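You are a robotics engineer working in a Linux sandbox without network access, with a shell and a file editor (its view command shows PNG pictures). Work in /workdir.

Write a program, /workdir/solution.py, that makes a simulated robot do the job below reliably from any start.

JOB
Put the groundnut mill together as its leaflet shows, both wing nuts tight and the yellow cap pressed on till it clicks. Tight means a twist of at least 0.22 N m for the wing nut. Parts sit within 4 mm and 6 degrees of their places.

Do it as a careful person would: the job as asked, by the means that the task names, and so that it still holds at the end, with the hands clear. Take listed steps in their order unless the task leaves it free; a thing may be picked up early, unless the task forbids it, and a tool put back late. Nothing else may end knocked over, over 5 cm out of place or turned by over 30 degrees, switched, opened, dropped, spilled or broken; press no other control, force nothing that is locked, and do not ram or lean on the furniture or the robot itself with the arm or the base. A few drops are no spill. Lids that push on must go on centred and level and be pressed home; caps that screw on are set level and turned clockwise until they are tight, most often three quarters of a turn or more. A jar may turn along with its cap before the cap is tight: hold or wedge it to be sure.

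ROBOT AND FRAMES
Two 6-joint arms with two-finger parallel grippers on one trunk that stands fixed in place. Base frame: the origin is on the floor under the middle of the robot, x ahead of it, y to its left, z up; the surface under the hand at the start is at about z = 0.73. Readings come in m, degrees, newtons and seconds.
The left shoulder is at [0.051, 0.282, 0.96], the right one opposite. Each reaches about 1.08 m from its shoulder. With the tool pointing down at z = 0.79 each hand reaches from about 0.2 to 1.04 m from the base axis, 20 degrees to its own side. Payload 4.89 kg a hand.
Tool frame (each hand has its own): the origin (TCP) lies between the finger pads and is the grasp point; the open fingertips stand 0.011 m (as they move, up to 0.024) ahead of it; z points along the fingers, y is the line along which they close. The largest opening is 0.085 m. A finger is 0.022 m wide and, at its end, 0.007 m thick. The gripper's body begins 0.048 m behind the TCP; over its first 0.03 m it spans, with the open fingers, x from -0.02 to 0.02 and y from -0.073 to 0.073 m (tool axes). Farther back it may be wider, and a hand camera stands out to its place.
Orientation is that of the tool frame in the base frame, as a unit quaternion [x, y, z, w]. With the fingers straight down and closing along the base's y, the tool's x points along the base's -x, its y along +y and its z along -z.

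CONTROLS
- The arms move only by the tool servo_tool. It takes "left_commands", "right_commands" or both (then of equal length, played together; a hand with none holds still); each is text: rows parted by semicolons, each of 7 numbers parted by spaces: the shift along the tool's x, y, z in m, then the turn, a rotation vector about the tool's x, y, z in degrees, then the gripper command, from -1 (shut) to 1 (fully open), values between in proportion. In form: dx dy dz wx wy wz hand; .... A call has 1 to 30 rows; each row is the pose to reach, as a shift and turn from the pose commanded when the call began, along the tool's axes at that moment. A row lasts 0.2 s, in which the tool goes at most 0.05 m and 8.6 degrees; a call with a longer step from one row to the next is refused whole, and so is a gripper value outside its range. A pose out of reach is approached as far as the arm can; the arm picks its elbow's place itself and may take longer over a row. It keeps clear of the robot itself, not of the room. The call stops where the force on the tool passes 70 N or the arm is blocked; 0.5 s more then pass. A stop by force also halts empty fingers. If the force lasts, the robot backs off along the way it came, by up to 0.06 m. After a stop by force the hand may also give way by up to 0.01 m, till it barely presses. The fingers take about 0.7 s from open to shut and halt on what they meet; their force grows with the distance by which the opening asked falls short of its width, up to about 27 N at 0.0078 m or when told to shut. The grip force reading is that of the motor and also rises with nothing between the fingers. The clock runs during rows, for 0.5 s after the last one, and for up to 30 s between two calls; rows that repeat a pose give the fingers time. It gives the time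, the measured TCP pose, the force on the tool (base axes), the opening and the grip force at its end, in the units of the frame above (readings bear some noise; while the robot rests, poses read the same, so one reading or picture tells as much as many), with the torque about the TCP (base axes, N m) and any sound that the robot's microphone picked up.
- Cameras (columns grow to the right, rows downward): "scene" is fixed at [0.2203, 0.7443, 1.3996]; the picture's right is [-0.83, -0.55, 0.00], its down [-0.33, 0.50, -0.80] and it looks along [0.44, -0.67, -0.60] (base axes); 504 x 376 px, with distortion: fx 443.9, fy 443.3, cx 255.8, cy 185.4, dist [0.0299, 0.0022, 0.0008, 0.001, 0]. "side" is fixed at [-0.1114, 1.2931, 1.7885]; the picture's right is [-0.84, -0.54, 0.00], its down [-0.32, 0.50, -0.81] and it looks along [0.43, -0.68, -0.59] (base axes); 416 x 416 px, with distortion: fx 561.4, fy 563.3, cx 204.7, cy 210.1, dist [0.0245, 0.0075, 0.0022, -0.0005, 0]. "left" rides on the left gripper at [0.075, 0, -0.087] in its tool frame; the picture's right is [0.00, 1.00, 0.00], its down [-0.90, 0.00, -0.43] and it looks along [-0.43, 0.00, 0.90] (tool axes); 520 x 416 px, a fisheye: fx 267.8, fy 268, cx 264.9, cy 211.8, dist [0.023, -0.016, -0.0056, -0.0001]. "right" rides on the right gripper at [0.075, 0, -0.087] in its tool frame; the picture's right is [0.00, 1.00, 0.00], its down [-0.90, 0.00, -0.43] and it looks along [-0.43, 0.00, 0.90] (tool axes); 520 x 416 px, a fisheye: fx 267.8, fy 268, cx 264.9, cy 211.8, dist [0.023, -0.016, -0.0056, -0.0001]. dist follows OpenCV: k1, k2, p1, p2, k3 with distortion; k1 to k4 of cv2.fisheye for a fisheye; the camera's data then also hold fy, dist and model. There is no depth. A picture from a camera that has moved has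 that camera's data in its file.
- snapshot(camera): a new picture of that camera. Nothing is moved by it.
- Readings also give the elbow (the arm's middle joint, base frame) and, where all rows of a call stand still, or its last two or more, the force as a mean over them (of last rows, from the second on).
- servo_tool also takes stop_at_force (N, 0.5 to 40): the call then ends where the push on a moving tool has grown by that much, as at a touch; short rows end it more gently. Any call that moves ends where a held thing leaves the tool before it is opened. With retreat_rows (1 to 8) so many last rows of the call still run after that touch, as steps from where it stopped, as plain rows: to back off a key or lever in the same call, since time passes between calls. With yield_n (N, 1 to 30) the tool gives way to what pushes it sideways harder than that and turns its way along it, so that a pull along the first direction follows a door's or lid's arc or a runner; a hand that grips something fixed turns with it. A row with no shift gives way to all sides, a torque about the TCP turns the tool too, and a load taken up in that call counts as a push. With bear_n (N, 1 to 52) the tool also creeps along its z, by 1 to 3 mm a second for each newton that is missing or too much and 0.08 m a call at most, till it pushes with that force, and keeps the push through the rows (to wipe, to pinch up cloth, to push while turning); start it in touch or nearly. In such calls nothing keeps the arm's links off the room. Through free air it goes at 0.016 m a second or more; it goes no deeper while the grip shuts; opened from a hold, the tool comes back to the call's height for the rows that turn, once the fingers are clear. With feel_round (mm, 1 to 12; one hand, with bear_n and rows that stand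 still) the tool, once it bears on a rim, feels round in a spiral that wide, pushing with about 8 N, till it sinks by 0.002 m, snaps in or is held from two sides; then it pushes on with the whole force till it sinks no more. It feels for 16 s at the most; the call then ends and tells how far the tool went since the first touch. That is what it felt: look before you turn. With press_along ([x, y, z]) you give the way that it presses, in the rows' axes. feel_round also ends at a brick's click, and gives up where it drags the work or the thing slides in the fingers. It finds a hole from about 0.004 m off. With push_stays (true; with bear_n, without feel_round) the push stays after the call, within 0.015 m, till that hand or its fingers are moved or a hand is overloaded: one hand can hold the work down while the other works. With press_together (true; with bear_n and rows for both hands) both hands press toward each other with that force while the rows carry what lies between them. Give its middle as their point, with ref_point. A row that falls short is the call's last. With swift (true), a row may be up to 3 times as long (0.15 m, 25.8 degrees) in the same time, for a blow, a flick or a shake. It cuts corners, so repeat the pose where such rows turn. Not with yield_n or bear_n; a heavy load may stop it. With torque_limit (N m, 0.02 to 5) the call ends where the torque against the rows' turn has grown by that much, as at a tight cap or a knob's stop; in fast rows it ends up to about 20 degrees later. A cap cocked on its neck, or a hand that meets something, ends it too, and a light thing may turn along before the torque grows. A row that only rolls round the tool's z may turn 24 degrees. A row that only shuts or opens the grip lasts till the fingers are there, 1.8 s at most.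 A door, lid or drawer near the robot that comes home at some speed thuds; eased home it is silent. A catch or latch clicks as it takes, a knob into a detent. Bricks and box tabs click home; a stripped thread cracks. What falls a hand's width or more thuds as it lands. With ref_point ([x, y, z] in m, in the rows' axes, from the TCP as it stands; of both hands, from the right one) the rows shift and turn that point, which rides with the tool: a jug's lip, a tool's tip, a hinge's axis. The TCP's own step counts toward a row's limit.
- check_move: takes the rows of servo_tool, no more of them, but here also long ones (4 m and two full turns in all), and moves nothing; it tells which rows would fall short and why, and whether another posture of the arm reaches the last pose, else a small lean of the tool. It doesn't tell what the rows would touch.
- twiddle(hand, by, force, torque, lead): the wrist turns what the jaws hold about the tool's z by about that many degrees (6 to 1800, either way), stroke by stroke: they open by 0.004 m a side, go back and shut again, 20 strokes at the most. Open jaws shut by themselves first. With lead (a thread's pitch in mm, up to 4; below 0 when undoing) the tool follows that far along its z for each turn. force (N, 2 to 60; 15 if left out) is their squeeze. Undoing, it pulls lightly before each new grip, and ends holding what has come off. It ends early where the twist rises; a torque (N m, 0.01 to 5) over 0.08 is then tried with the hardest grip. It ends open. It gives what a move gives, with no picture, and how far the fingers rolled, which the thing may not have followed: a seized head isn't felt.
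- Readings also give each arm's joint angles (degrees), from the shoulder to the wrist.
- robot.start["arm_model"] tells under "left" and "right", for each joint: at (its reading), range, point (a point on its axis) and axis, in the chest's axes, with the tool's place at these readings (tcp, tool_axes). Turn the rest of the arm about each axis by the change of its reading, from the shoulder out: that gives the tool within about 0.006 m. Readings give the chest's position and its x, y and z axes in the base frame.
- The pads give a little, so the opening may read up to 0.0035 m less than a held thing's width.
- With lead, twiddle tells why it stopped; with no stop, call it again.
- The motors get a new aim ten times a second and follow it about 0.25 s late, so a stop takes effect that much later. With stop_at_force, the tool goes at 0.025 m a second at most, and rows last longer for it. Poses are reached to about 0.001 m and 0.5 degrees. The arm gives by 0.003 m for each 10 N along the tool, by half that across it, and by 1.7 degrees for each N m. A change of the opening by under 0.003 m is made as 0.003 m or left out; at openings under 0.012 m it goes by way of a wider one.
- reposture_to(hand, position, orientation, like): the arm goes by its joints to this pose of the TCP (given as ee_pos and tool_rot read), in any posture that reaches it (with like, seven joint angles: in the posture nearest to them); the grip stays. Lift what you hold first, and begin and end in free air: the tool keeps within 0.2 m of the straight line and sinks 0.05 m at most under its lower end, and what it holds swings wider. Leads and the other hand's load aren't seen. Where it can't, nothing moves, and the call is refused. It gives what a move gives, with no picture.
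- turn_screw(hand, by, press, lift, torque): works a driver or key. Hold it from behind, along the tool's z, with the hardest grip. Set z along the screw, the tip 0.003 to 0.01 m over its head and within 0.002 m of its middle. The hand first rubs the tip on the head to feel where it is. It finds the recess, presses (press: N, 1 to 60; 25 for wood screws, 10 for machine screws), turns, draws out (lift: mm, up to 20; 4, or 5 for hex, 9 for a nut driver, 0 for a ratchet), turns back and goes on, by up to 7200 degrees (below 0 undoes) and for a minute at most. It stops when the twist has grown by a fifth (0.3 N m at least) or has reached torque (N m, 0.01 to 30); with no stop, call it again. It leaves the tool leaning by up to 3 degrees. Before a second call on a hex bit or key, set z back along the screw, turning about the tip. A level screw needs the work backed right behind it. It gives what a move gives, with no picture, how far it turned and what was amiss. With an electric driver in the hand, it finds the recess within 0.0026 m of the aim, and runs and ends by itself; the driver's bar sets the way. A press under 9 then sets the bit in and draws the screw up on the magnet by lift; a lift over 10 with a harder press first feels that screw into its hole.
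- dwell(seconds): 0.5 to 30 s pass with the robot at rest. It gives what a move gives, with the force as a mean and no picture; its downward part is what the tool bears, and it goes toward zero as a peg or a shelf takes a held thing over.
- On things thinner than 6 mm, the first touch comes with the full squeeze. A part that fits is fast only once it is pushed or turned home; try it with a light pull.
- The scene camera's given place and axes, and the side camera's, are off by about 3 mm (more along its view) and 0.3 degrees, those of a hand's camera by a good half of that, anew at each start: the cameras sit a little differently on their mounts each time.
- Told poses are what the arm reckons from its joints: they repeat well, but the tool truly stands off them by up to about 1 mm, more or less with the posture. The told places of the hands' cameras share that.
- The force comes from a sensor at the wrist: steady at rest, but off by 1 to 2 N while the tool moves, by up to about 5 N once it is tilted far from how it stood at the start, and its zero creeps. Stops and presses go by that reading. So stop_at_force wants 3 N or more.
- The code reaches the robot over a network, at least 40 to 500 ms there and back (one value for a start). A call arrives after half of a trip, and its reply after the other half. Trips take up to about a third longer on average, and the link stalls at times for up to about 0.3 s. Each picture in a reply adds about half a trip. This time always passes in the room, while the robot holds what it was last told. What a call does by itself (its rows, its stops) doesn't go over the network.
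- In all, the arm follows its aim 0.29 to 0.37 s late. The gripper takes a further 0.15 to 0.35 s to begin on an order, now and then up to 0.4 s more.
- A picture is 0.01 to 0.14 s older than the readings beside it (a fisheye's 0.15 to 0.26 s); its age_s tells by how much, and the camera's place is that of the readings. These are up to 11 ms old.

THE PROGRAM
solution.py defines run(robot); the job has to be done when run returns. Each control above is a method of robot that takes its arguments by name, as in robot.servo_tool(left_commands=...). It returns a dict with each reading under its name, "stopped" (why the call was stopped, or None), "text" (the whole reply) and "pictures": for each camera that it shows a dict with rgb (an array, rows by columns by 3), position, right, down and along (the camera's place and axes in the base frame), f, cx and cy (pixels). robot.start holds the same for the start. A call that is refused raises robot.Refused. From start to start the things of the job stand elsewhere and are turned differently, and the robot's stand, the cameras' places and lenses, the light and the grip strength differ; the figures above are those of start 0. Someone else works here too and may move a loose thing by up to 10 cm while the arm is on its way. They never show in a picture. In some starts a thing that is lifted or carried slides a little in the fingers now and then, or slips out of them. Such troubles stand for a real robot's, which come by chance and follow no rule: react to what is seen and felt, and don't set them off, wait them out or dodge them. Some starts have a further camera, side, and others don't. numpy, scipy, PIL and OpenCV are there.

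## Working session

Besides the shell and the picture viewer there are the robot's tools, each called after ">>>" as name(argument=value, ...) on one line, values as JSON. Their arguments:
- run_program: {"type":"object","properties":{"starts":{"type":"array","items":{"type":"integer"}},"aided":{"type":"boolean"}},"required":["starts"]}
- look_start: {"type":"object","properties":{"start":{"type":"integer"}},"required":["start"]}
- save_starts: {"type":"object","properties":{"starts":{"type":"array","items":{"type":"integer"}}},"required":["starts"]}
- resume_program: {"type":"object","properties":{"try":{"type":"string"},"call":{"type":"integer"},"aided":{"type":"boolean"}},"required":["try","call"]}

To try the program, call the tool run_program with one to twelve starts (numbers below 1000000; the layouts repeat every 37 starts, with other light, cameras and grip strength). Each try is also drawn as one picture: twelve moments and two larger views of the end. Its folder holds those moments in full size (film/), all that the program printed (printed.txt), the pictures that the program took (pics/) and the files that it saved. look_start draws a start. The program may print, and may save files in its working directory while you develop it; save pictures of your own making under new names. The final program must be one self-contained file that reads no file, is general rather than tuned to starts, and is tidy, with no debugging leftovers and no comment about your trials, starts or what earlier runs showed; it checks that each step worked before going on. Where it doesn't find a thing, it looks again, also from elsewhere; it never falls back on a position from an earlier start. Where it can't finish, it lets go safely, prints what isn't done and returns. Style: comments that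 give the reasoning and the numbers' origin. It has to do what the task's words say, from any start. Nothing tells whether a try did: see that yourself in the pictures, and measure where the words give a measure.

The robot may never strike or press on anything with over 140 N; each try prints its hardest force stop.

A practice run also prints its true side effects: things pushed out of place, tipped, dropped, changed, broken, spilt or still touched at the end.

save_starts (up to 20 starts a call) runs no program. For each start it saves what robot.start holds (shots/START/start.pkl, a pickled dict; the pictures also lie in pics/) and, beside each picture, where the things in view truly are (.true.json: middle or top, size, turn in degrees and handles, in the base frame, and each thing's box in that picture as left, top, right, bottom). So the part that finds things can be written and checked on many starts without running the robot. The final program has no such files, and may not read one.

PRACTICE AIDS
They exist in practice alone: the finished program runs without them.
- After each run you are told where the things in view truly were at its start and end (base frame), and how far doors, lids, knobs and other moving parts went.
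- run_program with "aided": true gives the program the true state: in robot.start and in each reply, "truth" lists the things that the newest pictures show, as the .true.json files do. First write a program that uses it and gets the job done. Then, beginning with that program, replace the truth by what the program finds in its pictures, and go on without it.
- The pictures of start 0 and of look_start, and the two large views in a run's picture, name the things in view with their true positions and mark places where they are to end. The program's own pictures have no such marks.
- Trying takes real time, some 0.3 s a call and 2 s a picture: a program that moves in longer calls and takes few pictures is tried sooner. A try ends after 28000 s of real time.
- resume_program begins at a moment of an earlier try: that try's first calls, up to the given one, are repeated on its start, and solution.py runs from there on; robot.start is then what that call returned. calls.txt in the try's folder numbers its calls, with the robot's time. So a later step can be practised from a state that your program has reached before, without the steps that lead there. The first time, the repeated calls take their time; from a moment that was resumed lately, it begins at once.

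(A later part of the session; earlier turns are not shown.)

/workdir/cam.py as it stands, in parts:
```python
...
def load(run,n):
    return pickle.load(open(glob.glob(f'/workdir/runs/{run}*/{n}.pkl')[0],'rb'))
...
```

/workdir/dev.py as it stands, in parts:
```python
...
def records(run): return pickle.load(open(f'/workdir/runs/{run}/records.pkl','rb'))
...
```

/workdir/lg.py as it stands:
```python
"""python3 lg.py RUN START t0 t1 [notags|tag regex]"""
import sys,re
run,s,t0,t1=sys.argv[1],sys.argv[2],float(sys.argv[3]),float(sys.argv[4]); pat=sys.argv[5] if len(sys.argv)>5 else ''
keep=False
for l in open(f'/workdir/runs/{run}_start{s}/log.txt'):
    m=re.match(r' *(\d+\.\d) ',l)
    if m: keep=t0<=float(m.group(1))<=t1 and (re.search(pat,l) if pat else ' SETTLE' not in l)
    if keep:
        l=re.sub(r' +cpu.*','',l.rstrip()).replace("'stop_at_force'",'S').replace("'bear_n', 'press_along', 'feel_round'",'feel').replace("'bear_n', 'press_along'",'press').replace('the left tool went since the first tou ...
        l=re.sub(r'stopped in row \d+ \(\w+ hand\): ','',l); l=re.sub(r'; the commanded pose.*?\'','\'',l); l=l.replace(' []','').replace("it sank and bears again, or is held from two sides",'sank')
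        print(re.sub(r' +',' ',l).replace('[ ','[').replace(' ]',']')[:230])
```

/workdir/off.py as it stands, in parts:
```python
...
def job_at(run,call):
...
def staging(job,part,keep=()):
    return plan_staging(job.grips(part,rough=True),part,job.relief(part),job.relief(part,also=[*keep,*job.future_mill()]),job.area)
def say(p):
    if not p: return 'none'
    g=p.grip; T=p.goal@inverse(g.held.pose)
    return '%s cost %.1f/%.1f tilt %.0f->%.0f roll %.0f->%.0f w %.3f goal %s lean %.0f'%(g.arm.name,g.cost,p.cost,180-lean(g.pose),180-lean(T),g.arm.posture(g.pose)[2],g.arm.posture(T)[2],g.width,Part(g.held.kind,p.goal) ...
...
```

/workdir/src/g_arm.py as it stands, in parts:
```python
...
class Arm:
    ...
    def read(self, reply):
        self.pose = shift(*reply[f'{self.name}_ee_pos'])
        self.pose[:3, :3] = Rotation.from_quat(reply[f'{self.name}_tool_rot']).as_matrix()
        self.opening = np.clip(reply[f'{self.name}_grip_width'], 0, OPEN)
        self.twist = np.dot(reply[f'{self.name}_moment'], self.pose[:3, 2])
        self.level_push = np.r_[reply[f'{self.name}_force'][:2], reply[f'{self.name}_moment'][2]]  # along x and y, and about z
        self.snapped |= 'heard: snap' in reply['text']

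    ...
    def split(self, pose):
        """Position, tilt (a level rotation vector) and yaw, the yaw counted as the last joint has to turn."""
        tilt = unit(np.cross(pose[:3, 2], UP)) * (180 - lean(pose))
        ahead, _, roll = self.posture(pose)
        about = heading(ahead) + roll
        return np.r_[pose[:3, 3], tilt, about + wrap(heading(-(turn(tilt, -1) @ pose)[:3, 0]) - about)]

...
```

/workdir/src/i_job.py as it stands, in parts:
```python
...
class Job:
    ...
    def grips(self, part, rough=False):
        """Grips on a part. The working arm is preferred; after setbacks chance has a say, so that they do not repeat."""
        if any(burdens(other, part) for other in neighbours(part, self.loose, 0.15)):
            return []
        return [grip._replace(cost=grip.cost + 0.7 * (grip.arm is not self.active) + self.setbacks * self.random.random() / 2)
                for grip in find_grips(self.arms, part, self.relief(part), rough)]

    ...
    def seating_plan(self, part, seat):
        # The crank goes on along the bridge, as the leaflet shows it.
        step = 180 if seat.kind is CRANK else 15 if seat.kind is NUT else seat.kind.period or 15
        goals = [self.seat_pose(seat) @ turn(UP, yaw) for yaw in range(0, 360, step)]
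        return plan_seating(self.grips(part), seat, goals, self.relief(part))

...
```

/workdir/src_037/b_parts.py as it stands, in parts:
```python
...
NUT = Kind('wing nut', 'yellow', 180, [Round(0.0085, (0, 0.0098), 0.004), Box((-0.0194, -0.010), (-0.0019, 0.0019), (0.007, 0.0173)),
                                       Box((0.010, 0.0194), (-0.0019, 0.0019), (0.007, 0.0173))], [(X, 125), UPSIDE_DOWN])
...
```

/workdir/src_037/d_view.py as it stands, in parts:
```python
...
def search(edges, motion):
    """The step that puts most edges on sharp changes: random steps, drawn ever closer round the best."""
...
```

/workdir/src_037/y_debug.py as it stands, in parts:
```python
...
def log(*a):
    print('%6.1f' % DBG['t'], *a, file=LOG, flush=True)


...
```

```bash
cd /workdir && cat > t_k2.py <<'EOF'
from off import *
for d,c in (('035_start380',569),('041_start416',431),('041_start419',422)):
    job=job_at(d,c); job.setbacks=0
    for p in job.loose:
        if p.kind is NUT:
            print(d,p.middle,job.mill[0].middle,'grips',collections.Counter(g.arm.name for g in job.grips(p)),'|',say(job.seating_plan(p,job.seat)),'|',say(staging(job,p)))
EOF
python3 t_k2.py; grep -n "def neighbours" -A4 src/*.py; grep -n "def is_shown" -A12 src/*.py
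```

```text
035_start380 [ 0.5553 -0.085   0.7435] [0.7109 0.0746 0.8232] grips Counter() | none | right cost 1.0/2.7 tilt 15->25 roll 32->41 w 0.039 goal [ 0.555  -0.085   0.7387] lean 0
041_start416 [ 0.8389 -0.0209  0.7387] [0.8095 0.108  0.8232] grips Counter({'right': 2}) | none | right cost 0.7/1.0 tilt 0->0 roll 56->53 w 0.039 goal [ 0.705  -0.025   0.7387] lean 0
041_start419 [ 0.8566 -0.011   0.7387] [0.7316 0.1486 0.8232] grips Counter({'right': 6}) | right cost 2.1/3.3 tilt 15->15 roll -89->-23 w 0.016 goal [0.7156 0.2147 0.9132] lean 0 | left cost 0.6/1.1 tilt 0->0 roll 44->44 w 0.039 goal [0.615  0.08   0.7387] lean 0
src/e_find.py:109:def neighbours(part, others, within=0.25):
src/e_find.py-110-    return [p for p in others if p is not part and length((p.middle - part.middle)[:2]) < within]
src/e_find.py-111-
src/e_find.py-112-
src/e_find.py-113-def fit_resting(part, views, others):
src/e_find.py:101:def is_shown(part, views, support):
src/e_find.py-102-    """Whether a part is really there; edges alone can be matched by chance, and so can colour.
src/e_find.py-103-
src/e_find.py-104-    The spindle's shaft mirrors the table, so that only its shoulders show clear edges.
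src/e_find.py-105-    """
src/e_find.py-106-    return support > SEEN * (0.6 if part.kind is SPINDLE else 1) and colour_share(part, views) > 0.2
src/e_find.py-107-
src/e_find.py-108-
src/e_find.py-109-def neighbours(part, others, within=0.25):
src/e_find.py-110-    return [p for p in others if p is not part and length((p.middle - part.middle)[:2]) < within]
src/e_find.py-111-
src/e_find.py-112-
src/e_find.py-113-def fit_resting(part, views, others):
```

```bash
cd /workdir && cat src/d_view.py | sed -n 1,240p
```

```text
# --------------------------------------------------------------------------------------- pictures

class Part:
    """A shape at a pose."""

    def __init__(self, kind, pose):
        self.kind, self.pose = kind, pose
        self.studied = False  # seen from close by

    @property
    def middle(self):
        return apply(self.pose, (self.kind.low + self.kind.high) / 2)

    @property
    def skin(self):
        return apply(self.pose, self.kind.skin)

    def distance(self, points):
        return self.kind.distance(apply(inverse(self.pose), points))

    def hides(self, points, eye):
        back = inverse(self.pose)
        return self.kind.hides(apply(back, points), apply(back, eye))


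def camera_pose(picture):
    T = shift(*picture['position'])
    u, _, v = np.linalg.svd(np.column_stack([picture[k] for k in ('right', 'down', 'along')]))
    T[:3, :3] = u @ v
    return T


def sample(image, pixels):
    """The image's values at pixels (an array of rows by columns by 2); 0 outside it."""
    return cv2.remap(image, pixels.astype(np.float32), None, cv2.INTER_LINEAR)


COLOURS = ('red', 'blue', 'yellow', 'dark', 'steel')


class View:
    """A picture from a hand camera."""

    def __init__(self, picture, arm):
        self.arm = arm
        self.focal, self.centre = np.array([picture['f'], picture['fy']]), np.array([picture['cx'], picture['cy']])
        self.bend = np.r_[picture['dist'][3::-1], 1]
        self.hand = Part(gripper(arm.opening), arm.pose)
        self.rgb = cv2.GaussianBlur(picture['rgb'].astype(np.float32), (0, 0), 0.6)

    @property
    def pose(self):
        """Taken from the tool's reading, not the picture's own: then what that reading is off by cancels in a grip."""
        return self.hand.pose @ self.arm.mount

    @property
    def eye(self):
        return self.pose[:3, 3]

    def project(self, points):
        p = apply(inverse(self.pose), points)
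        r = length(p[..., :2]) + 1e-12
        angle = np.minimum(np.arctan2(r, p[..., 2]), 1.4)
        return self.centre + self.focal * p[..., :2] * (angle * np.polyval(self.bend, angle ** 2) / r)[..., None]

    def shows(self, pixels):
        """The fisheye's picture is a circle of about 1.04 rad, cut by the sensor's sides."""
        size = np.array(self.rgb.shape[1::-1])
        return (length((pixels - self.centre) / self.focal) < 1.0) & np.all((pixels > 4) & (pixels < size - 5), axis=-1)

    def unscreened(self):
        """1 at the pixels that show the room, 0 at the fingers and outside the lens's circle."""
        rows, columns = self.rgb.shape[:2]
        pixels = np.stack(np.meshgrid(np.arange(2, columns, 4), np.arange(2, rows, 4)), -1)
        angles = (pixels - self.centre) / self.focal
        rays = np.dstack([angles * np.sinc(length(angles) / np.pi)[..., None], np.cos(length(angles))])
        screened = self.hand.hides(apply(self.pose, 0.25 * rays.reshape(-1, 3)), self.eye).reshape(rays.shape[:2])
        free = ndimage.binary_erosion(~screened, iterations=2, border_value=1) & self.shows(pixels)
        return cv2.resize(free.astype(np.float32), (columns, rows), interpolation=cv2.INTER_NEAREST)

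    def colours(self):
        """How well each pixel matches each of COLOURS (0 to 255), and last whether it shows the room.

        Light and colour cast change, so colours are taken relative to the table's wood in the same picture.
        """
        table = self.project(grid((0.58, -0.1, TABLE), (0.92, 0.45, TABLE), 0.006)[:, :, 0])
        seen = sample(self.unscreened, table) > 0.5
        if seen.sum() > 300:
            self.arm.wood = np.median(sample(self.rgb, table)[seen], axis=0)
        r, g, b = np.moveaxis(np.log((self.rgb + 8) / (self.arm.wood + 8)), -1, 0)
        light, cool = (r + g + b) / 3, b - r

        def ramp(value, zero, one):
            return np.clip((value - zero) / (one - zero), 0, 1)

        # Each ramp spans the gap between the wood, with its shadows, and the parts of that colour.
        blue = ramp(cool, 0.7, 1.0)
        match = {'red': ramp(r - g, 0.2, 0.4), 'blue': blue,
                 'yellow': ramp(g - b - np.maximum(r - g, 0) / 2, 0.12, 0.3),
                 'dark': ramp(cool - 0.6 * light, 0.25, 0.5) * ramp(light, 0.15, -0.1) * (1 - blue),
                 'steel': ramp(cool, 0.12, 0.28) * ramp(light, -0.7, -0.4) * (1 - blue)}
        return np.dstack([np.rint(255 * m * self.unscreened).astype(np.uint8) for m in (*map(match.get, COLOURS), 1)])

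    def colours_at(self, points):
        return sample(self.colours, self.project(points)) / np.float32(255)

    def screen(self, part):
        """From now on the view tells nothing about what lies behind the part."""
        cv2.fillConvexPoly(self.unscreened, cv2.convexHull(self.project(part.skin).astype(np.int32)), 0)
        self.colours[self.unscreened == 0] = 0


STEP = 0.5  # px between the samples across an edge
CLEAR_EDGE = 8.0  # grey levels per px: well over wood grain and noise, well under a part's outline
SEEN = 0.2  # least share of a part's edges that the pictures show where the part really is


class Edges:
    """A part's visible edges in some views, with how sharply each picture changes across them."""

    def __init__(self, part, views, others=(), reach=3.0):
        self.offsets = np.arange(-reach, reach + STEP / 2, STEP)
        self.none = np.empty((0, 3)), np.empty((0, 3)), np.empty((0, len(self.offsets)))
        self.points, self.slopes, self.profiles = map(np.vstack, zip(self.none, *[self.read(part, view, others) for view in views]))

    def read(self, part, view, others):
        eye = apply(inverse(part.pose), view.eye)
        local, directions = part.kind.edges(eye)
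        points, directions = apply(part.pose, local), directions @ part.pose[:3, :3].T
        pixels = view.project(points)
        along = view.project(points + 1e-4 * directions) - pixels
        k = np.flatnonzero(view.shows(pixels) & (length(along) * length(points - view.eye) > 1e-4 * 0.3 * view.focal[0]))
        for screen in (view.hand, part, *others):
            k = k[~screen.hides(points[k], view.eye)]
        if not len(k):
            return self.none
        points, pixels, along = points[k], pixels[k], unit(along[k])
        across = along[:, ::-1] * (1, -1)
        slopes = np.stack([((view.project(points + 1e-4 * e) - pixels) * across).sum(1) / 1e-4 for e in np.eye(3)], 1)
        line = pixels[:, None] + self.offsets[:, None] * across[:, None]

        def change(way):
            return length(sample(view.rgb, line + 0.7 * way[:, None]) - sample(view.rgb, line - 0.7 * way[:, None])) / 2.4

        # An edge that runs another way than the model's changes the picture along the model's edge, too.
        return points, slopes, np.maximum(change(across) - 0.7 * change(along), 0)

    def motion(self, frame):
        """px that each edge moves across itself per metre and radian of a step in the given frame."""
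        axes = frame[:3, :3]
        return np.hstack([self.slopes @ axes, np.cross(self.points - frame[:3, 3], self.slopes) @ axes])

    def peaks(self):
        """For each edge the offset (px) of the nearest sharp change in the picture, and its weight (0 to 1)."""
        p = self.profiles
        before, at, after = p[:, :-2], p[:, 1:-1], p[:, 2:]
        weight = at ** 2 / (at ** 2 + CLEAR_EDGE ** 2) * ((at > before) & (at >= after))
        k = np.argmax(weight * np.exp(-self.offsets[1:-1] ** 2 / 4), axis=1)
        before, at, after, weight = (a[np.arange(len(k)), k] for a in (before, at, after, weight))
        return self.offsets[1:-1][k] + STEP * (after - before) / np.maximum(4 * at - 2 * before - 2 * after, 1e-6) * (weight > 0), weight

    def support(self):
        """The share of the edges that the pictures show where the model has them."""
        offset, weight = self.peaks()
        return (weight * np.exp(-offset ** 2 / 2)).sum() / (len(weight) + 8)


def solve(motion, offset, weight):
    """Robust least squares for a step, in units of its expected size."""
    step = np.zeros(motion.shape[1])
    for tolerance in (2.0, 1.2, 0.8, 0.6):
        w = weight / (1 + ((motion @ step - offset) / tolerance) ** 2) ** 2
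        step = np.linalg.solve(motion.T @ (w[:, None] * motion) + np.eye(len(step)), motion.T @ (w * offset))
    return step


def search(edges, motion):
    """The step that puts most edges on sharp changes: random steps, drawn ever closer round the best."""
    random = np.random.default_rng(0)
    every = slice(None, None, 1 + len(motion) // 500)
    motion, profiles = motion[every], edges.profiles[every]
    profiles = profiles ** 2 / (profiles ** 2 + (1.5 * CLEAR_EDGE) ** 2)
    mean, spread = np.zeros(motion.shape[1]), np.eye(motion.shape[1])
    for blur in (1.5, 1.0, 0.6, 0.4):
        smooth = ndimage.gaussian_filter1d(profiles, blur / STEP, axis=1)
        steps = np.vstack([mean, random.multivariate_normal(mean, spread, 700)])
        k = np.clip(np.rint((steps @ motion.T - edges.offsets[0]) / STEP).astype(int), 0, len(edges.offsets) - 1)
        merit = smooth[np.arange(len(motion)), k].mean(1) - 0.002 * (steps ** 2).sum(1)
        best = steps[np.argsort(-merit)[:40]]
        mean, spread = best[:5].mean(0), np.cov(best.T) + 1e-4 * np.eye(len(mean))
    return mean


def fit(part, views, play, others=(), frame=None, wide=True):
    """Moves the part to where the views show its edges, and returns their support.

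    play is the expected size of the shifts along, and the turns about, the axes of frame
    (level axes at the part's middle, if none is given).
    """
    frame = shift(*part.middle) if frame is None else frame
    play = np.r_[play[:3], np.radians(play[3:])]
    free = np.flatnonzero(play)
    for stage in ('search', 'refine', 'refine')[not wide:]:
        edges = Edges(part, views, others, 12.0 if stage == 'search' else 3.0)
        if len(edges.points) < 12:
            return 0.0
        motion = (edges.motion(frame) * play)[:, free]
        step = np.zeros(6)
        step[free] = search(edges, motion) if stage == 'search' else solve(motion, *edges.peaks())
        moved = nudge(frame, step * play)
        part.pose, frame = moved @ inverse(frame) @ part.pose, moved
    return Edges(part, views, others).support()


def best_fit(tries, *arguments):
    """Fits each of the tries; returns the best support and its part."""
    return max(((fit(part, *arguments), part) for part in tries), key=lambda result: result[0])


def calibrate(views):
    """Corrects an arm's camera mount by where it sees its own open fingers, which are alike in all the views."""
    view = copy.copy(views[0])
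    view.rgb, view.hand = np.median([v.rgb for v in views], axis=0), Part(FINGER_EDGES, view.hand.pose)
    fingers = Part(FINGER_EDGES, view.hand.pose)
    if fit(fingers, [view], (0.002, 0.002, 0.002, 0, 0, 0), frame=view.pose) > SEEN:
        view.arm.mount = inverse(fingers.pose) @ view.pose
```

```bash
cd /workdir && sed -n 1,125p src/e_find.py; cat > t_k2.py <<'EOF'
import glob,re,numpy as np
for d in sorted(glob.glob('runs/033_*')+glob.glob('runs/035_*')+glob.glob('runs/041_*')):
    try: L=open(d+'/log.txt').read().split('\n')
    except OSError: continue
    E=[]
    for l in L:
        m=re.search(r'MILL base .*ERR \[\s*(\S+)\s+(\S+)\s.*yaw (\S+)',l)
        if m: E.append([float(x) for x in m.groups()])
    if E:
        E=np.array(E); e=np.hypot(E[:,0],E[:,1]); print(d[5:],' '.join('%.1f'%x for x in e))
EOF
python3 t_k2.py
```

```text
# ---------------------------------------------------------------------------------- finding parts

CELL = 0.003
AREA = grid((0.38, -0.40, TABLE), (1.13, 0.66, TABLE), CELL)[:, :, 0]  # all that the two hands can reach of the table
LEVELS = np.arange(0.004, 0.085, 0.007)
BOARD = 0.012  # the top of the plate, the bridge and the spindle's holder, on which a part may stand


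def colour_volume(views):
    """For each level and cell over the table, the share of the views that show each colour there."""
    total = np.zeros((len(LEVELS), *AREA.shape[:2], len(COLOURS) + 1), np.float32)
    for view in views:
        for level, z in zip(total, LEVELS):
            level += view.colours_at(AREA + z * UP)
    return total[..., :-1] / np.maximum(total[..., -1:], 2)


def rested(kind, turned, floor=TABLE):
    """The pose with the given turn at which a kind rests on a floor, its middle over the origin."""
    T = turned @ shift(*-(kind.low + kind.high) / 2)
    return shift(z=floor - apply(T, kind.rim_points)[:, 2].min()) @ T


@functools.cache
def templates(kind, rest):
    """For each turn of one way to rest: the pose, and per level +weights inside the shape, -weights round it."""
    standing = abs(kind.rests[rest][2, 2]) > 0.99
    span = kind.period * (kind.period > 60) if standing else 360
    out = []
    for yaw in np.arange(0, max(span, 1), 10 if length(kind.high - kind.low) > 0.1 else 20):
        pose = rested(kind, turn(UP, yaw) @ kind.rests[rest], TABLE + BOARD * (kind is SPINDLE and standing))
        shape = Part(kind if rest else kind.coloured, pose)
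        half = CELL * np.ceil(abs(apply(pose, kind.rim_points)[:, :2]).max(0) / CELL + 4.5) + 1e-6
        plan = grid(np.r_[-half, TABLE], np.r_[half, TABLE], CELL)[:, :, 0]
        inside = {k: ndimage.binary_fill_holes(shape.distance(plan + z * UP) < 0.0012) for k, z in enumerate(LEVELS)}
        inside = {k: s for k, s in inside.items() if s.any()}
        rings = {k: ndimage.binary_dilation(s, iterations=3) & ~ndimage.binary_dilation(s) for k, s in inside.items()}
        sizes = [sum(map(np.sum, masks.values())) for masks in (inside, rings)]
        out.append((pose, {k: inside[k] / sizes[0] - rings[k] / sizes[1] for k in inside}))
    return out


def candidates(kind, rest, volume, count):
    """The places at which the kind's colour fills its shape best and lacks most round it."""
    volume = np.ascontiguousarray(volume[..., COLOURS.index(kind.colour)])
    poses, weights = zip(*templates(kind, rest))
    merits = np.array([sum(cv2.filter2D(volume[k], -1, w) for k, w in levels.items()) for levels in weights])
    merit = merits.max(0)
    peaks = np.argwhere((merit == ndimage.maximum_filter(merit, 11)) & (merit > 0.12))
    peaks = sorted(map(tuple, peaks), key=lambda cell: -merit[cell])[:count]
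    return [(merit[cell], Part(kind, shift(*AREA[cell][:2]) @ poses[merits[:, cell[0], cell[1]].argmax()])) for cell in peaks]


def best_views(part, views, count):
    """The nearest views that show the part's middle."""
    seen = [v for v in views if sample(v.unscreened, v.project(part.middle[None, None]))[0, 0] > 0.5]
    return sorted(seen, key=lambda v: length(v.eye - part.middle))[:count]


def rest_frame(part):
    """Level axes at the part's middle, x along its axis if it lies."""
    return shift(*part.middle) @ turn(UP, heading(part.pose[:3, 2]))


def end_for_end(part):
    return part.pose @ shift(z=part.kind.height) @ DOWN


def is_standing(part):
    return abs(part.pose[2, 2]) > 0.97


def rest_play(part, size):
    """How a resting part may be off: a standing one stays plumb, a lying one may lean on something."""
    degrees = 1200 * size * min(2, 0.1 / length(part.kind.high - part.kind.low))
    if is_standing(part):
        return size, size, 0, 0, 0, degrees * (part.kind.period > 0)
    return size, size, size, 0, degrees, degrees


def colour_share(part, views, others=()):
    """The share of the part's body that has its colour in the views, where no other part explains that colour."""
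    body = part.kind.skin
    if part.pose[2, 2] > 0.97:
        body = body[part.kind.coloured.distance(body) < 0.001]
    body = apply(part.pose, body[::1 + len(body) // 200])
    match = seen = 0
    for view in views:
        colours = view.colours_at(body[None])[0]
        behind = view.eye + (body - view.eye) * ((view.eye[2] - TABLE) / (view.eye[2] - body[:, 2]))[:, None]
        own = np.ones(len(body), bool)
        for other in others:
            if other.kind.colour == part.kind.colour:
                own &= ~other.hides(behind, view.eye)
        match, seen = match + colours[own, COLOURS.index(part.kind.colour)].sum(), seen + colours[:, -1].sum()
    return match / (seen + 1)


def is_shown(part, views, support):
    """Whether a part is really there; edges alone can be matched by chance, and so can colour.

    The spindle's shaft mirrors the table, so that only its shoulders show clear edges.
    """
    return support > SEEN * (0.6 if part.kind is SPINDLE else 1) and colour_share(part, views) > 0.2


def neighbours(part, others, within=0.25):
    return [p for p in others if p is not part and length((p.middle - part.middle)[:2]) < within]


def fit_resting(part, views, others):
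    """Fits a part to far views; where there may be a board under it, it is also tried on that."""
    def fitted(z):
        tried = Part(part.kind, shift(z=z) @ part.pose)
        return fit(tried, views, rest_play(part, 0.003), others, rest_frame(tried)), tried

    def has_board(tried, within):
        return part.kind is SPACER and is_standing(part) or any(other.distance(np.r_[tried.middle[:2], TABLE + BOARD / 2]) < within for other in others)

    support, best = fitted(0)
    if part.kind is not SPINDLE and has_board(part, 0.008):
        high_support, high = fitted(BOARD)
        if high_support > support and has_board(high, 0.001):
033_start14 0.4 0.2 0.3 0.7 0.5 1.0 0.9 0.5 0.6 1.4 0.4 0.5 0.4 0.7 0.4 0.8 0.6 0.6 0.8 0.5 0.8 0.6 0.6 0.5 1.0 0.9 0.7 0.7
033_start24 0.3 0.8 0.9 0.8 0.9 1.2 0.9 0.8 0.9 1.3 0.8 0.9 1.0 1.0 0.9 1.1 0.7 1.1 1.0 1.4 0.8 1.0
033_start27 0.1 0.7 0.8 1.0 0.6 0.8 0.7 0.8 0.8 0.6 1.2 0.8 1.0 1.1 1.0 1.0 1.3 1.1 0.8 1.1 1.1
033_start28 0.6 0.9 1.0 0.9 1.6 1.1 1.2 1.2 0.8 1.0 1.0 0.7 0.9 0.7 0.5 0.4 0.3 0.1 1.0 0.3 1.4 1.1 1.0 1.3 1.2
033_start30 0.8 1.1 0.8 1.1 1.4 0.4 0.8 0.8 0.8 0.9 1.1 0.9 0.4 0.6 0.6 1.0 0.9 0.7 1.2 0.6 1.2
033_start31 1.1 0.8 0.8 0.5 0.9 0.8 0.7 0.8 1.0 1.0 1.5 1.1 1.1 1.4 0.5 0.4 0.7 1.0 0.4
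033_start32 0.1 1.1 0.8 0.6 0.9 0.2 0.6 0.3 0.8 0.7 0.4 0.4 0.2 0.3 0.4 0.4 0.9 0.6 1.2 0.7 0.6 0.4 0.6 0.5 0.9 0.5 0.6
033_start35 0.5 0.6 0.5 0.6 0.8 0.7 1.0 1.1 0.6 0.7 0.1 0.8 0.5 0.6 1.1 1.1 0.7 0.9 0.9 1.0 0.1 0.7
035_start370 0.6 0.4 0.4 0.6 0.6 0.9 0.7 0.5 0.4 0.8 0.6 0.5 0.4 0.8 0.8 1.0 0.6 0.3 0.7 0.1 0.1 0.4 0.4 0.7 0.4 0.1 0.7 0.7 0.9 0.7 0.7
035_start371 0.3 0.7 0.4 0.6 0.4 0.1 0.7
035_start372 1.1 1.1 1.1 1.1 1.7 0.3 0.5 1.3 1.3 0.6 1.0 1.5 0.9 1.0 1.0 0.8 1.4 1.1 1.3 1.3 2.5 2.2 1.0
035_start373 0.7 0.2 0.4 0.5 0.5 0.4 0.4
035_start374 0.4 0.3 0.4 0.4 0.2 0.3 0.2
035_start375 0.4 0.5 0.3 0.8 0.7 0.6 1.1 0.9 1.0 0.8 1.0 1.0 1.0 0.7 1.2 0.7 0.8 0.4 0.0 0.8
035_start376 0.5 0.4 0.5 0.8 0.7 0.9 0.9 0.9
035_start377 1.1 1.0 0.6 0.9 0.4 0.7 0.5 0.8 0.8 0.5 0.6 0.7 0.0 0.5 0.6 1.1 0.9 1.4 0.8 0.8 0.9 0.9 0.6 1.6
035_start378 0.7 0.5 0.9 0.7 0.3 0.6 0.7 0.7 0.2 0.8 0.7 0.4 0.6 0.2 0.2 0.6 0.5 0.8 0.8 0.3 0.3 0.6 0.9 0.1
035_start380 0.2 0.5 0.5 0.4 1.2 0.8 0.6 0.6 0.6 0.5 0.6 0.3 0.4 0.1 0.5 0.4 1.4 0.7 0.7 0.4 0.1 0.8 0.4 0.4 0.7 0.8 0.6
035_start381 0.5 0.6 0.8 0.9 0.9 0.7 0.9 0.9 1.0 1.5 0.8 0.9 0.8 1.2 1.0 0.9 0.8 1.5 0.9 1.3
041_start408 0.5 0.5 0.7 0.7 0.4 0.5 0.5 0.5 0.6 1.4 0.2 0.3 0.6 0.9 0.5 2.1 0.9 0.9 1.8 2.0 1.4 2.3 1.9 2.0 1.4 1.2 2.2
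041_start410 0.4 0.5 0.5 0.9 0.2 0.4 0.5 0.9 0.6 0.5 0.7 0.3 0.6 0.5 0.9 0.7 0.7 0.7 0.7 1.1 0.9 0.7
041_start411 1.2 0.7 0.9 0.8 1.0 0.8 0.7 1.4 1.6 1.6 1.4 0.3 0.5 1.3 1.4 1.2 0.9 1.1 1.5 0.5 1.2 1.4 1.3 1.6 1.6 1.4
041_start413 0.6 0.4 0.6 0.5 0.7 0.8 0.7 0.5 0.3 0.5 0.6 0.6 1.0 1.2 0.5 0.2 1.5 0.8 1.7 1.5 1.9 1.7
041_start416 0.8 0.4 0.4 0.1 0.5 0.9 0.8 0.4 0.7 0.4 0.6 0.3 0.2 0.4 0.3 0.4 1.1 0.4 0.2 0.6 0.6 0.5 0.5 0.2
041_start419 1.1 0.9 0.6 1.1 2.6 0.2 0.8 0.5 0.4 0.3 0.6 0.3 0.3 0.3 0.7 1.0 0.6 0.7 0.9 0.8
041_start420 0.1 0.2 0.4 0.2 0.3 0.2 0.4 0.1 0.6 0.1 0.2 0.3 0.4 0.2 0.4 0.3 0.4 0.5 0.9 1.4
041_start422 0.3 0.7 0.4 0.2 0.4 0.5 0.3 0.4 0.5 0.6 0.2 0.4 0.3 1.1 0.9 1.0 0.9 0.9 0.8 0.6 0.2 0.5
```

```bash
cd /workdir && cat t_a.py | head -30; python3 lg.py 041 408 700 1000 "MILL|PLAN|NUDGE|LOWERED|TARGET" | cut -c1-170; python3 t_a.py 041_start408:139,140
```

```text
from dev import *
import sys
def show(run,ids,name='a',parts=None,n=3):
    ims=[]
    for i in ids:
        v=view_of(run,i); im=np.ascontiguousarray(v.rgb.clip(0,255).astype(np.uint8))
        for p in (parts or {}).get(i,[]):
            e=Edges(p,[v])
            for u in v.project(e.points)[::2]: cv2.circle(im,tuple(np.round(u).astype(int)),0,(0,255,0),-1)
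        ims.append(im[::-1,::-1])
    return ims
def last_parts(run,ids):
    out={}
    for r in records(run):
        if r['part'] and r['tag'] in('toppled','refit','load','seated'):
            for i in r['views']: out[i]=[Part(BYNAME[r['part'][0]],r['part'][1])]
    return out
if __name__=='__main__':
    ims=[]
    for a in sys.argv[1:]:
        run,ids=a.split(':'); ids=list(map(int,ids.split(',')))
        ims+=show(run,ids,parts=last_parts(run,ids))
    save('a',tile(ims,3))
 707.6 MILL base [0.8004 0.2579 0.8232] sup 0.49 moved [0.9 0.2 0.] rot [0. 0. 1.1] ERR [1.4 -0.1 0.2] yaw 0.3 tilt 0/0.0 [70, 74, 76, 72]
 707.6 PLAN plate [0.631 0.192 0.7356] right cost 2.2/6.4 tilt 30->30 roll 53->25 rise 0.065 goal [0.8004 0.2579 0.808]
 726.3 MILL base [0.799 0.2582 0.8232] sup 0.36 moved [-1.4 0.3 0.] rot [0. 0. 0.5] ERR [-0. 0.2 0.2] yaw 0.8 tilt 0/0.0 [90, 91]
 726.3 PLAN plate [0.631 0.192 0.7356] right cost 2.1/6.0 tilt 30->30 roll 53->25 rise 0.047 goal [0.799 0.2582 0.808]
 749.4 TARGET base [0.7991 0.2581 0.8232] sup 0.41 moved [0.2 -0.1 0.] rot [0. 0. -0.2] ERR [0.1 0.1 0.2] yaw 0.6 tilt 0/0.0 [93]
 759.5 LOWERED foot 0.1796 through 0.128
 764.7 LOWERED foot 0.1255 through 0.128
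 776.9 MILL base [0.7988 0.2582 0.8232] sup 0.36 moved [-0.2 -0. 0.] rot [0. 0. 0.1] ERR [-0.2 0.2 0.2] yaw 1.0 tilt 0/0.0 [96, 97]
 776.9 PLAN hopper [0.6942 0.4631 0.7599] left cost 3.7/6.7 tilt 45->45 roll -110->-109 rise 0.000 goal [0.7988 0.2582 0.811]
 798.5 MILL base [0.7995 0.2577 0.8232] sup 0.42 moved [0.7 -0.5 0.] rot [0. 0. -1.4] ERR [0.5 -0.3 0.2] yaw -0.4 tilt 0/0.0 [98, 99]
 798.5 PLAN hopper [0.6942 0.4631 0.7599] left cost 3.0/6.0 tilt 45->45 roll 27->27 rise 0.000 goal [0.7995 0.2577 0.811]
 823.0 TARGET base [0.7989 0.2572 0.8232] sup 0.50 moved [-0.6 -0.5 0.] rot [0. 0. 0.5] ERR [-0.1 -0.8 0.2] yaw 0.1 tilt 0/0.0 [101]
 836.0 LOWERED foot 0.1158 through 0.084
 858.3 LOWERED foot 0.1156 through 0.084
 876.8 LOWERED foot 0.1162 through 0.084
 876.8 NUDGE why [-0.1333 1. 0.3] [-0.0533 0.4 0.15]
 887.0 TARGET base [0.7992 0.2574 0.8232] sup 0.49 moved [-0.4 -0.3 0.] rot [0. 0. 0.7] ERR [-0.8 -0.6 0.2] yaw 0.2 tilt 0/0.0 [102]
 900.1 LOWERED foot 0.1169 through 0.084
 922.4 LOWERED foot 0.116 through 0.084
 941.0 LOWERED foot 0.1144 through 0.084
 941.0 NUDGE why [0.1333 -0.2 0.] [-0. 0.32 0.15]
 951.4 TARGET base [0.7993 0.2574 0.8232] sup 0.50 moved [-0.3 -0.3 0.] rot [0. 0. 0.7] ERR [-0.7 -0.6 0.2] yaw 0.2 tilt 0/0.0 [103]
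 967.8 LOWERED foot 0.0901 through 0.084
 989.0 LOWERED foot 0.0884 through 0.084
 999.2 LOWERED foot 0.0852 through 0.084
```

```bash
cd /workdir && python3 lg.py 041 408 815 1012 | grep -v TARGET | cut -c1-190; python3 t_a.py 041_start408:101,102,103,139 041_start411:65 041_start408:140
```

```text
 816.0 . 349 l 4 [0.6586 0.4887 0.8138] roll 26.5 tilt 44.6 w 0.0040 F [1.0, 0.5, -2.2] tw 0.01
 821.6 . 350 l 24 [0.7706 0.2904 1.0354] roll 27.5 tilt 44.8 w 0.0040 F [0.3, 0.6, -2.4] tw -0.02
 823.0 . 351 l 3 [0.7713 0.291 1.0323] roll 27.5 tilt 44.8 w 0.0040 F [0.5, 0.3, -2.4] tw -0.04
 823.0 LOAD hopper [0.7965 0.2569 0.993] sup 0.31 moved [0.5 0.9 -4.4] rot [1.9 0.3 -1.9] ERR [-3.5 -0.1 1.] tilt 3/2.6 why 0.50 [101]
 825.3 . 353 l 6 [0.7754 0.2909 1.0312] roll 26.7 tilt 44.7 w 0.0040 F [0.8, 0.5, -2.1] tw -0.03
 832.1 . 354 l 30 [0.7747 0.2903 0.9426] roll 26.8 tilt 44.7 w 0.0040 F [0.7, 0.5, -2.0] tw -0.01 [S]
 834.6 . 355 l 9 [0.7757 0.2897 0.921] roll 25.9 tilt 45.1 w 0.0040 F [0.9, 0.4, -1.9] tw -0.05 [S]
 836.0 . 356 l 11 [0.7749 0.2907 0.917] roll 25.7 tilt 45.3 w 0.0040 F [0.7, -0.1, -2.2] tw -0.02 [S] ['F']
 836.0 LOWERED foot 0.1158 through 0.084
 853.4 . 357 l 3 [0.7726 0.2879 0.9151] roll 29.0 tilt 45.4 w 0.0040 F [-0.5, 1.7, 5.4] tw -0.08 [feel] ['went: [-0.0022, -0.0034, -0.0017]']
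 854.6 . 358 l 15 [0.7729 0.2878 0.9152] roll 28.9 tilt 45.2 w 0.0040 F [0.5, 1.0, 0.7] tw -0.04 [S] ['F']
 855.6 . 359 l 1 [0.7727 0.2878 0.9171] roll 28.9 tilt 45.1 w 0.0040 F [1.0, 0.3, -2.1] tw -0.01
 857.0 . 360 l 3 [0.7727 0.2878 0.9174] roll 28.9 tilt 45.1 w 0.0040 F [1.0, 0.3, -2.4] tw -0.02
 858.3 . 361 l 16 [0.7726 0.2879 0.9166] roll 28.9 tilt 45.1 w 0.0040 F [0.9, 0.4, -1.7] tw -0.02 [S] ['F']
 858.3 LOWERED foot 0.1156 through 0.084
 875.7 . 362 l 3 [0.7717 0.2842 0.9161] roll 32.4 tilt 45.4 w 0.0040 F [0.5, 4.6, 5.8] tw -0.07 [feel] ['went: [-0.0005, -0.0041, -0.0001]']
 876.8 . 363 l 15 [0.7725 0.2836 0.9168] roll 32.4 tilt 45.2 w 0.0040 F [0.6, 2.1, 0.4] tw -0.01 [S] ['F']
 876.8 LOWERED foot 0.1162 through 0.084
 876.8 NUDGE why [-0.1333 1. 0.3] [-0.0533 0.4 0.15]
 883.6 . 364 l 30 [0.7729 0.2829 0.9974] roll 32.6 tilt 44.8 w 0.0040 F [0.7, 0.2, -2.3] tw -0.02 [S]
 887.0 . 365 l 13 [0.773 0.2832 1.032] roll 32.4 tilt 44.7 w 0.0040 F [1.0, 0.2, -2.5] tw -0.02 [S]
 887.0 LOAD hopper [0.8007 0.2535 0.9918] sup 0.34 moved [-1.7 0. -0.] rot [0.3 -2.6 -0.3] ERR [-3.3 -0.5 0.8] tilt 3/2.4 why 0.50 [102]
 889.3 . 367 l 6 [0.7755 0.2905 1.0306] roll 26.9 tilt 42.5 w 0.0040 F [0.8, 0.2, -1.8] tw -0.04
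 896.1 . 368 l 30 [0.7759 0.2907 0.9412] roll 26.9 tilt 42.6 w 0.0040 F [0.6, 0.2, -1.7] tw -0.02 [S]
 898.7 . 369 l 9 [0.7753 0.2902 0.9203] roll 27.5 tilt 42.7 w 0.0040 F [0.5, 0.0, -1.5] tw -0.01 [S]
 900.1 . 370 l 11 [0.7754 0.2904 0.9169] roll 27.7 tilt 42.2 w 0.0040 F [0.3, 0.3, -0.7] tw -0.01 [S] ['F']
 900.1 LOWERED foot 0.1169 through 0.084
 917.5 . 371 l 3 [0.7731 0.2861 0.915] roll 32.1 tilt 42.7 w 0.0040 F [-1.0, 3.8, 6.8] tw -0.06 [feel] ['went: [-0.0022, -0.0045, -0.0013]']
 918.7 . 372 l 15 [0.7735 0.2857 0.9155] roll 32.0 tilt 42.9 w 0.0040 F [-0.3, 1.7, 0.8] tw -0.01 [S] ['F']
 919.7 . 373 l 1 [0.7736 0.2846 0.9173] roll 32.3 tilt 42.4 w 0.0040 F [0.3, 0.4, -2.3] tw -0.03
 921.1 . 374 l 3 [0.7737 0.2848 0.9175] roll 32.3 tilt 42.4 w 0.0040 F [0.4, 0.3, -2.3] tw -0.02
 922.4 . 375 l 16 [0.7735 0.285 0.9159] roll 32.3 tilt 42.4 w 0.0040 F [0.2, 1.1, -0.7] tw -0.02 [S] ['F']
 922.4 LOWERED foot 0.116 through 0.084
 939.8 . 376 l 3 [0.7685 0.2856 0.9139] roll 37.1 tilt 42.7 w 0.0045 F [1.4, 0.1, 4.1] tw -0.16 [feel] ['went: [-0.0043, 0.0005, -0.002]']
 941.0 . 377 l 15 [0.7684 0.2856 0.914] roll 37.2 tilt 42.7 w 0.0045 F [1.0, -0.1, 0.2] tw -0.06 [S] ['F']
 941.0 LOWERED foot 0.1144 through 0.084
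 941.0 NUDGE why [0.1333 -0.2 0.] [-0. 0.32 0.15]
 947.8 . 378 l 30 [0.7707 0.2848 0.9949] roll 37.0 tilt 42.2 w 0.0045 F [0.4, 0.1, -2.1] tw -0.01 [S]
 951.4 . 379 l 14 [0.7694 0.285 1.031] roll 37.0 tilt 42.2 w 0.0045 F [0.6, 0.3, -2.4] tw -0.01 [S]
 951.4 LOAD hopper [0.7977 0.256 0.991] sup 0.39 moved [-0.7 -0.4 -0.5] rot [0.7 0.2 -0.6] ERR [-3.3 0. 1.] tilt 2/0.7 why 0.45 [103]
 953.9 . 381 l 7 [0.7756 0.29 1.0305] roll 27.0 tilt 42.7 w 0.0045 F [0.2, 0.1, -1.8] tw -0.02
 960.7 . 382 l 30 [0.7759 0.2904 0.9415] roll 26.8 tilt 42.6 w 0.0045 F [0.5, 0.5, -1.9] tw -0.03 [S]
 963.3 . 383 l 9 [0.7755 0.29 0.9203] roll 27.0 tilt 42.7 w 0.0045 F [0.6, 0.1, -2.0] tw -0.02 [S]
 966.3 . 384 l 11 [0.7752 0.2904 0.8936] roll 26.8 tilt 42.7 w 0.0045 F [0.5, 0.4, -1.6] tw -0.03 [S]
 967.8 . 385 l 8 [0.7748 0.2911 0.8905] roll 26.7 tilt 42.9 w 0.0040 F [0.0, 0.7, -0.5] tw -0.01 [S] ['F']
 967.8 LOWERED foot 0.0901 through 0.084
 984.0 . 386 l 3 [0.7701 0.2911 0.8855] roll 30.7 tilt 43.3 w 0.0040 F [-0.5, 0.6, 0.4] tw -0.03 [feel] ['went: [-0.0048, 0.0003, -0.0049]', 'sank']
 985.3 . 387 l 6 [0.7696 0.2911 0.8855] roll 30.8 tilt 43.4 w 0.0040 F [-0.3, 0.8, 0.3] tw -0.06 [S] ['F']
 986.3 . 388 l 1 [0.7701 0.2918 0.888] roll 30.6 tilt 43.4 w 0.0040 F [0.8, 0.0, -2.3] tw -0.02
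 987.7 . 389 l 3 [0.7701 0.2917 0.8881] roll 30.7 tilt 43.4 w 0.0040 F [0.7, -0.1, -2.3] tw -0.03
 989.0 . 390 l 7 [0.77 0.2915 0.8864] roll 30.8 tilt 43.6 w 0.0040 F [-0.5, 1.3, -0.8] tw -0.03 [S] ['F']
 989.0 LOWERED foot 0.0884 through 0.084
 998.0 . 391 l 3 [0.7674 0.2969 0.8807] roll 29.4 tilt 44.2 w 0.0040 F [0.3, -0.1, 0.5] tw -0.12 [feel] ['went: [-0.0025, 0.0051, -0.0052]', 'sank']
 999.2 . 392 l 5 [0.767 0.297 0.8805] roll 29.5 tilt 44.4 w 0.0040 F [0.4, 0.2, 0.4] tw -0.10 [S] ['F']
 999.2 LOWERED foot 0.0852 through 0.084
```

View /workdir/v/a.png

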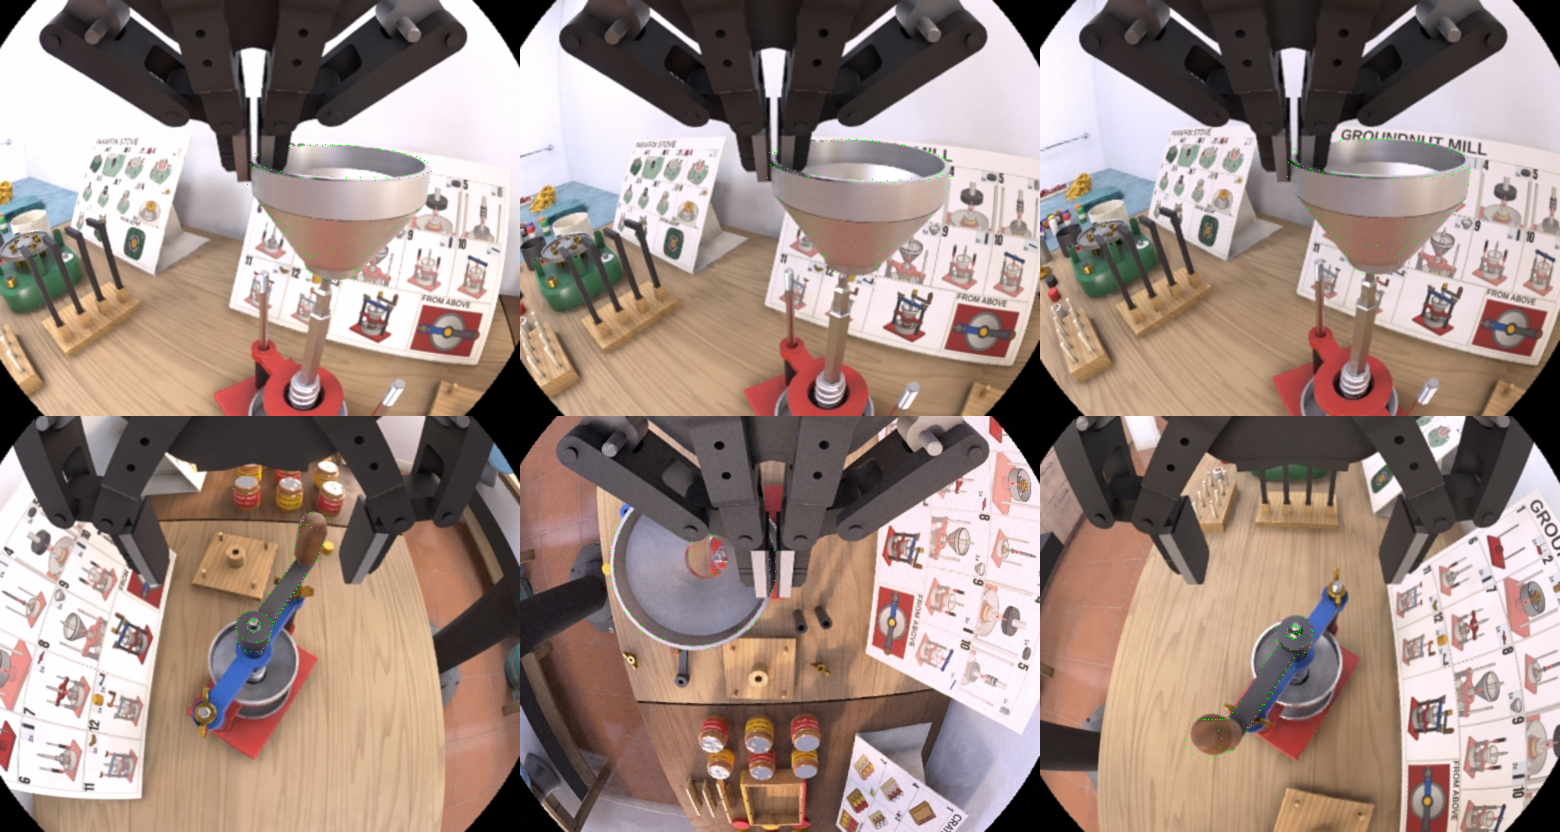

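```bash
cd /workdir && cat > t_hop.py <<'EOF'
import glob,pickle,re,numpy as np,collections,sys
S=collections.defaultdict(list)
name={'hopper':'mill hopper','plate':'grinding plate','burr':'grinding burr','worm':'feed worm','spacer':'post spacer','pan':'paste pan','bridge':'mill bridge'}
for d in sorted(glob.glob('runs/02[5-9]_*')+glob.glob('runs/03[0-5]_*')+glob.glob('runs/04[1-9]_*')+glob.glob('runs/0[5-9]*')):
    try: R=pickle.load(open(d+'/records.pkl','rb')); L=open(d+'/log.txt').read().split('\n')
    except OSError: continue
    for k,r in enumerate(R):
        if r['tag']=='load' and r['part'][0]==sys.argv[1]:
            try: v=pickle.load(open(d+'/v%03d.pkl'%r['views'][0],'rb'))
            except OSError: continue
            l=[l for l in L if ' LOAD ' in l and '[%d]'%r['views'][0] in l][0]
            m=re.search(r'ERR \[\s*(\S+)\s+(\S+)\s',l)
            if not m: continue
            e=np.array([float(m[1]),float(m[2]),0]); x=v['pose'][:3,0]; y=v['pose'][:3,1]; a=np.cross(y,[0,0,1])
            n=0
            for q in R[k+1:]:
                if q['tag']=='lowered': n+=1
                elif q['tag'] not in('target',): break
            S['up' if x[2]>0.1 else 'down' if x[2]<-0.1 else 'level',int(round(np.degrees(np.arccos(-v['pose'][2,2]))/8)*8)].append('%.1f(%d)'%(e@a,n))
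for k in sorted(S): print(k,' '.join(S[k]))
EOF
python3 t_hop.py hopper; python3 t_hop.py worm;  python3 t_hop.py burr; python3 t_hop.py spacer
```

```text
('down', 40) 0.8(0) -1.4(1) -2.6(4)
('down', 48) 1.0(0) 1.8(0) 2.4(0) -2.0(2) 1.1(1) -2.0(3) -2.5(3) -1.3(2) 0.7(2) -2.3(4) -2.4(3) -1.5(2) -1.9(2) -0.9(2) -1.5(2) -1.9(3) -2.8(3) -3.1(3) -3.0(3) 0.0(1) -0.4(1) -2.1(2) -1.3(1)
('up', 48) -0.6(0) -1.6(0) -1.0(0) -1.1(0) 0.7(3) -1.0(1) 0.1(2) 0.2(0) 0.2(0) 0.1(2) -0.3(1) -0.4(1) 0.7(1) -0.5(1) -0.0(2) 0.5(1) 0.2(1) 0.4(1) -0.1(1) -0.9(1) 0.5(1) -0.9(1) -0.5(2) 0.8(2) -0.8(2) -0.3(1) 0.6(0) -0.5(1) -0.3(1)
('down', 16) 0.3(0) 2.3(0) 1.5(1) 1.1(1) 0.9(1) -0.0(1) 1.8(1) 1.1(1) 2.7(1)
('level', 0) 0.2(0) 0.8(0) 0.8(0) 0.1(0) -0.4(0) 0.8(0) 0.5(2) 0.3(1) 0.1(1) 0.9(1) 0.8(1) 1.3(1) -0.0(1) 0.2(2) -0.0(1) 0.8(1) -0.1(1) 1.1(1) 1.6(1) 0.5(1) 2.1(1) -0.1(1) 0.0(1) 0.3(1) 0.5(1) 0.7(1) 0.6(1) 0.5(1) 1.2(1) 0.6(1) 1.6(1) 0.7(1) -0.0(1) 0.4(1) 0.2(1) 0.8(1) 0.4(1) 0.5(1)
('up', 16) -0.5(2)
('down', 32) 0.4(0) 0.3(0) 0.6(0) 0.6(2) 0.1(3) -0.5(1) 0.5(3) 0.5(3) 0.4(4) 0.6(1) -0.1(1) 0.0(5) -0.4(1) 0.4(1) 0.0(2) -0.6(4) 0.4(3) 0.2(1) 1.0(1) 1.1(1) 1.0(2) 1.4(2) 0.9(1) 0.6(1) -0.2(1) 0.6(4) 0.6(1) 1.4(2) 1.1(1) 0.4(1) 0.4(2) 0.1(2) 0.1(1) 0.7(2) 0.8(2)
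('level', 0) 0.6(0)
('up', 32) -0.4(0) 0.4(0) -0.1(0) 0.7(0) 0.0(4) -0.0(4) -0.1(4) -0.9(2) 0.9(1) 0.2(1) -0.2(2) -0.6(1) 0.2(3) -0.0(4)
('down', 16) 1.2(0) 1.4(0) 1.0(0) 0.2(0) 0.3(0) 1.7(0) 1.0(0) 0.3(0) 0.8(1) 1.0(1) 1.1(1) -0.1(1) 0.3(1) 0.3(1) 0.0(2) -0.8(6) -0.4(2) -0.3(2) 0.4(3) -1.0(2) -0.8(1) 0.1(2) 0.1(2) 0.8(1) 0.0(1) 0.7(1) -0.2(2) -0.2(2) 0.1(1) 0.3(1) -0.8(1) -0.4(1) -1.2(1) -0.9(2) -1.0(1) -1.1(1) 0.3(2) -0.6(2) -0.8(1) -0.2(2)
('down', 32) -0.3(0) -0.1(1) -0.5(2) -0.6(2) -1.0(2) -1.1(2) -0.8(1) 0.8(2) -0.0(2)
('down', 48) -0.8(0) -0.1(2) -0.7(1) -0.8(2)
('down', 56) 3.0(0) 0.5(0) 0.1(2)
('level', 0) -0.1(0) 0.6(0) -0.1(0) 3.3(0) 0.0(0) -1.3(0) 0.7(0) 0.2(0) -0.1(0) -0.0(0) 0.7(0) -0.5(0) 0.7(0) 1.1(0) 1.1(0) 0.4(0) 0.0(0) 0.3(0) 0.0(1) -0.2(1) -0.5(1) -0.7(2) -0.5(1) -0.6(2) -0.2(2) -0.5(2) 0.0(1) -0.2(2) -0.0(2) -0.8(1) -0.6(2) -0.7(1) -0.5(2) 1.0(1) -0.6(2) -0.1(1) -0.0(1) 0.4(1) 0.2(2) -0.2(1) -0.6(2) -0.7(2) -0.8(2) -0.2(1) -1.6(1) -0.3(2) -0.7(2) 0.0(2) -1.1(1) 1.6(1) -0.2(2) 0.2(1) -0.7(1) -0.3(2) -0.5(1) -1.3(2) -1.1(2) 0.1(2) 0.4(1) 0.6(1) 0.5(1) 0.5(1) 1.4(1) -0.5(2) -0.2(2) -0.1(2) 0.2(2) -0.4(2) 0.3(1) 0.2(1) -0.9(1) -0.3(1) -0.8(1) -0.7(1) -0.4(1) 0.1(1) -0.2(2) -0.9(1) -1.7(1) -0.5(2) -1.3(1) -0.7(2) -0.4(1) -0.8(1) 0.2(1) -0.5(2) 0.1(2) -0.7(2) -0.9(1) 0.3(2) -0.2(2) -1.4(2) -1.1(1) 0.2(1) -1.1(2) -0.7(1) 0.9(2) -0.3(1) -0.2(2) -0.1(2) -1.3(1) 0.3(2) -0.4(2) -0.6(1) -1.4(2) 0.3(1) -1.1(2) -1.1(1) -1.4(2) 0.4(1) 0.4(1) -0.6(1) -0.2(1) -0.5(1) -0.1(1) -0.6(1) -0.6(1) -0.0(1) -0.2(1) -0.2(1) 0.7(1) -0.2(1)
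('up', 16) -0.3(1)
('up', 48) -1.4(0) -0.1(1) 0.1(1)
('up', 56) 1.1(2)
('up', 64) -1.0(2)
```

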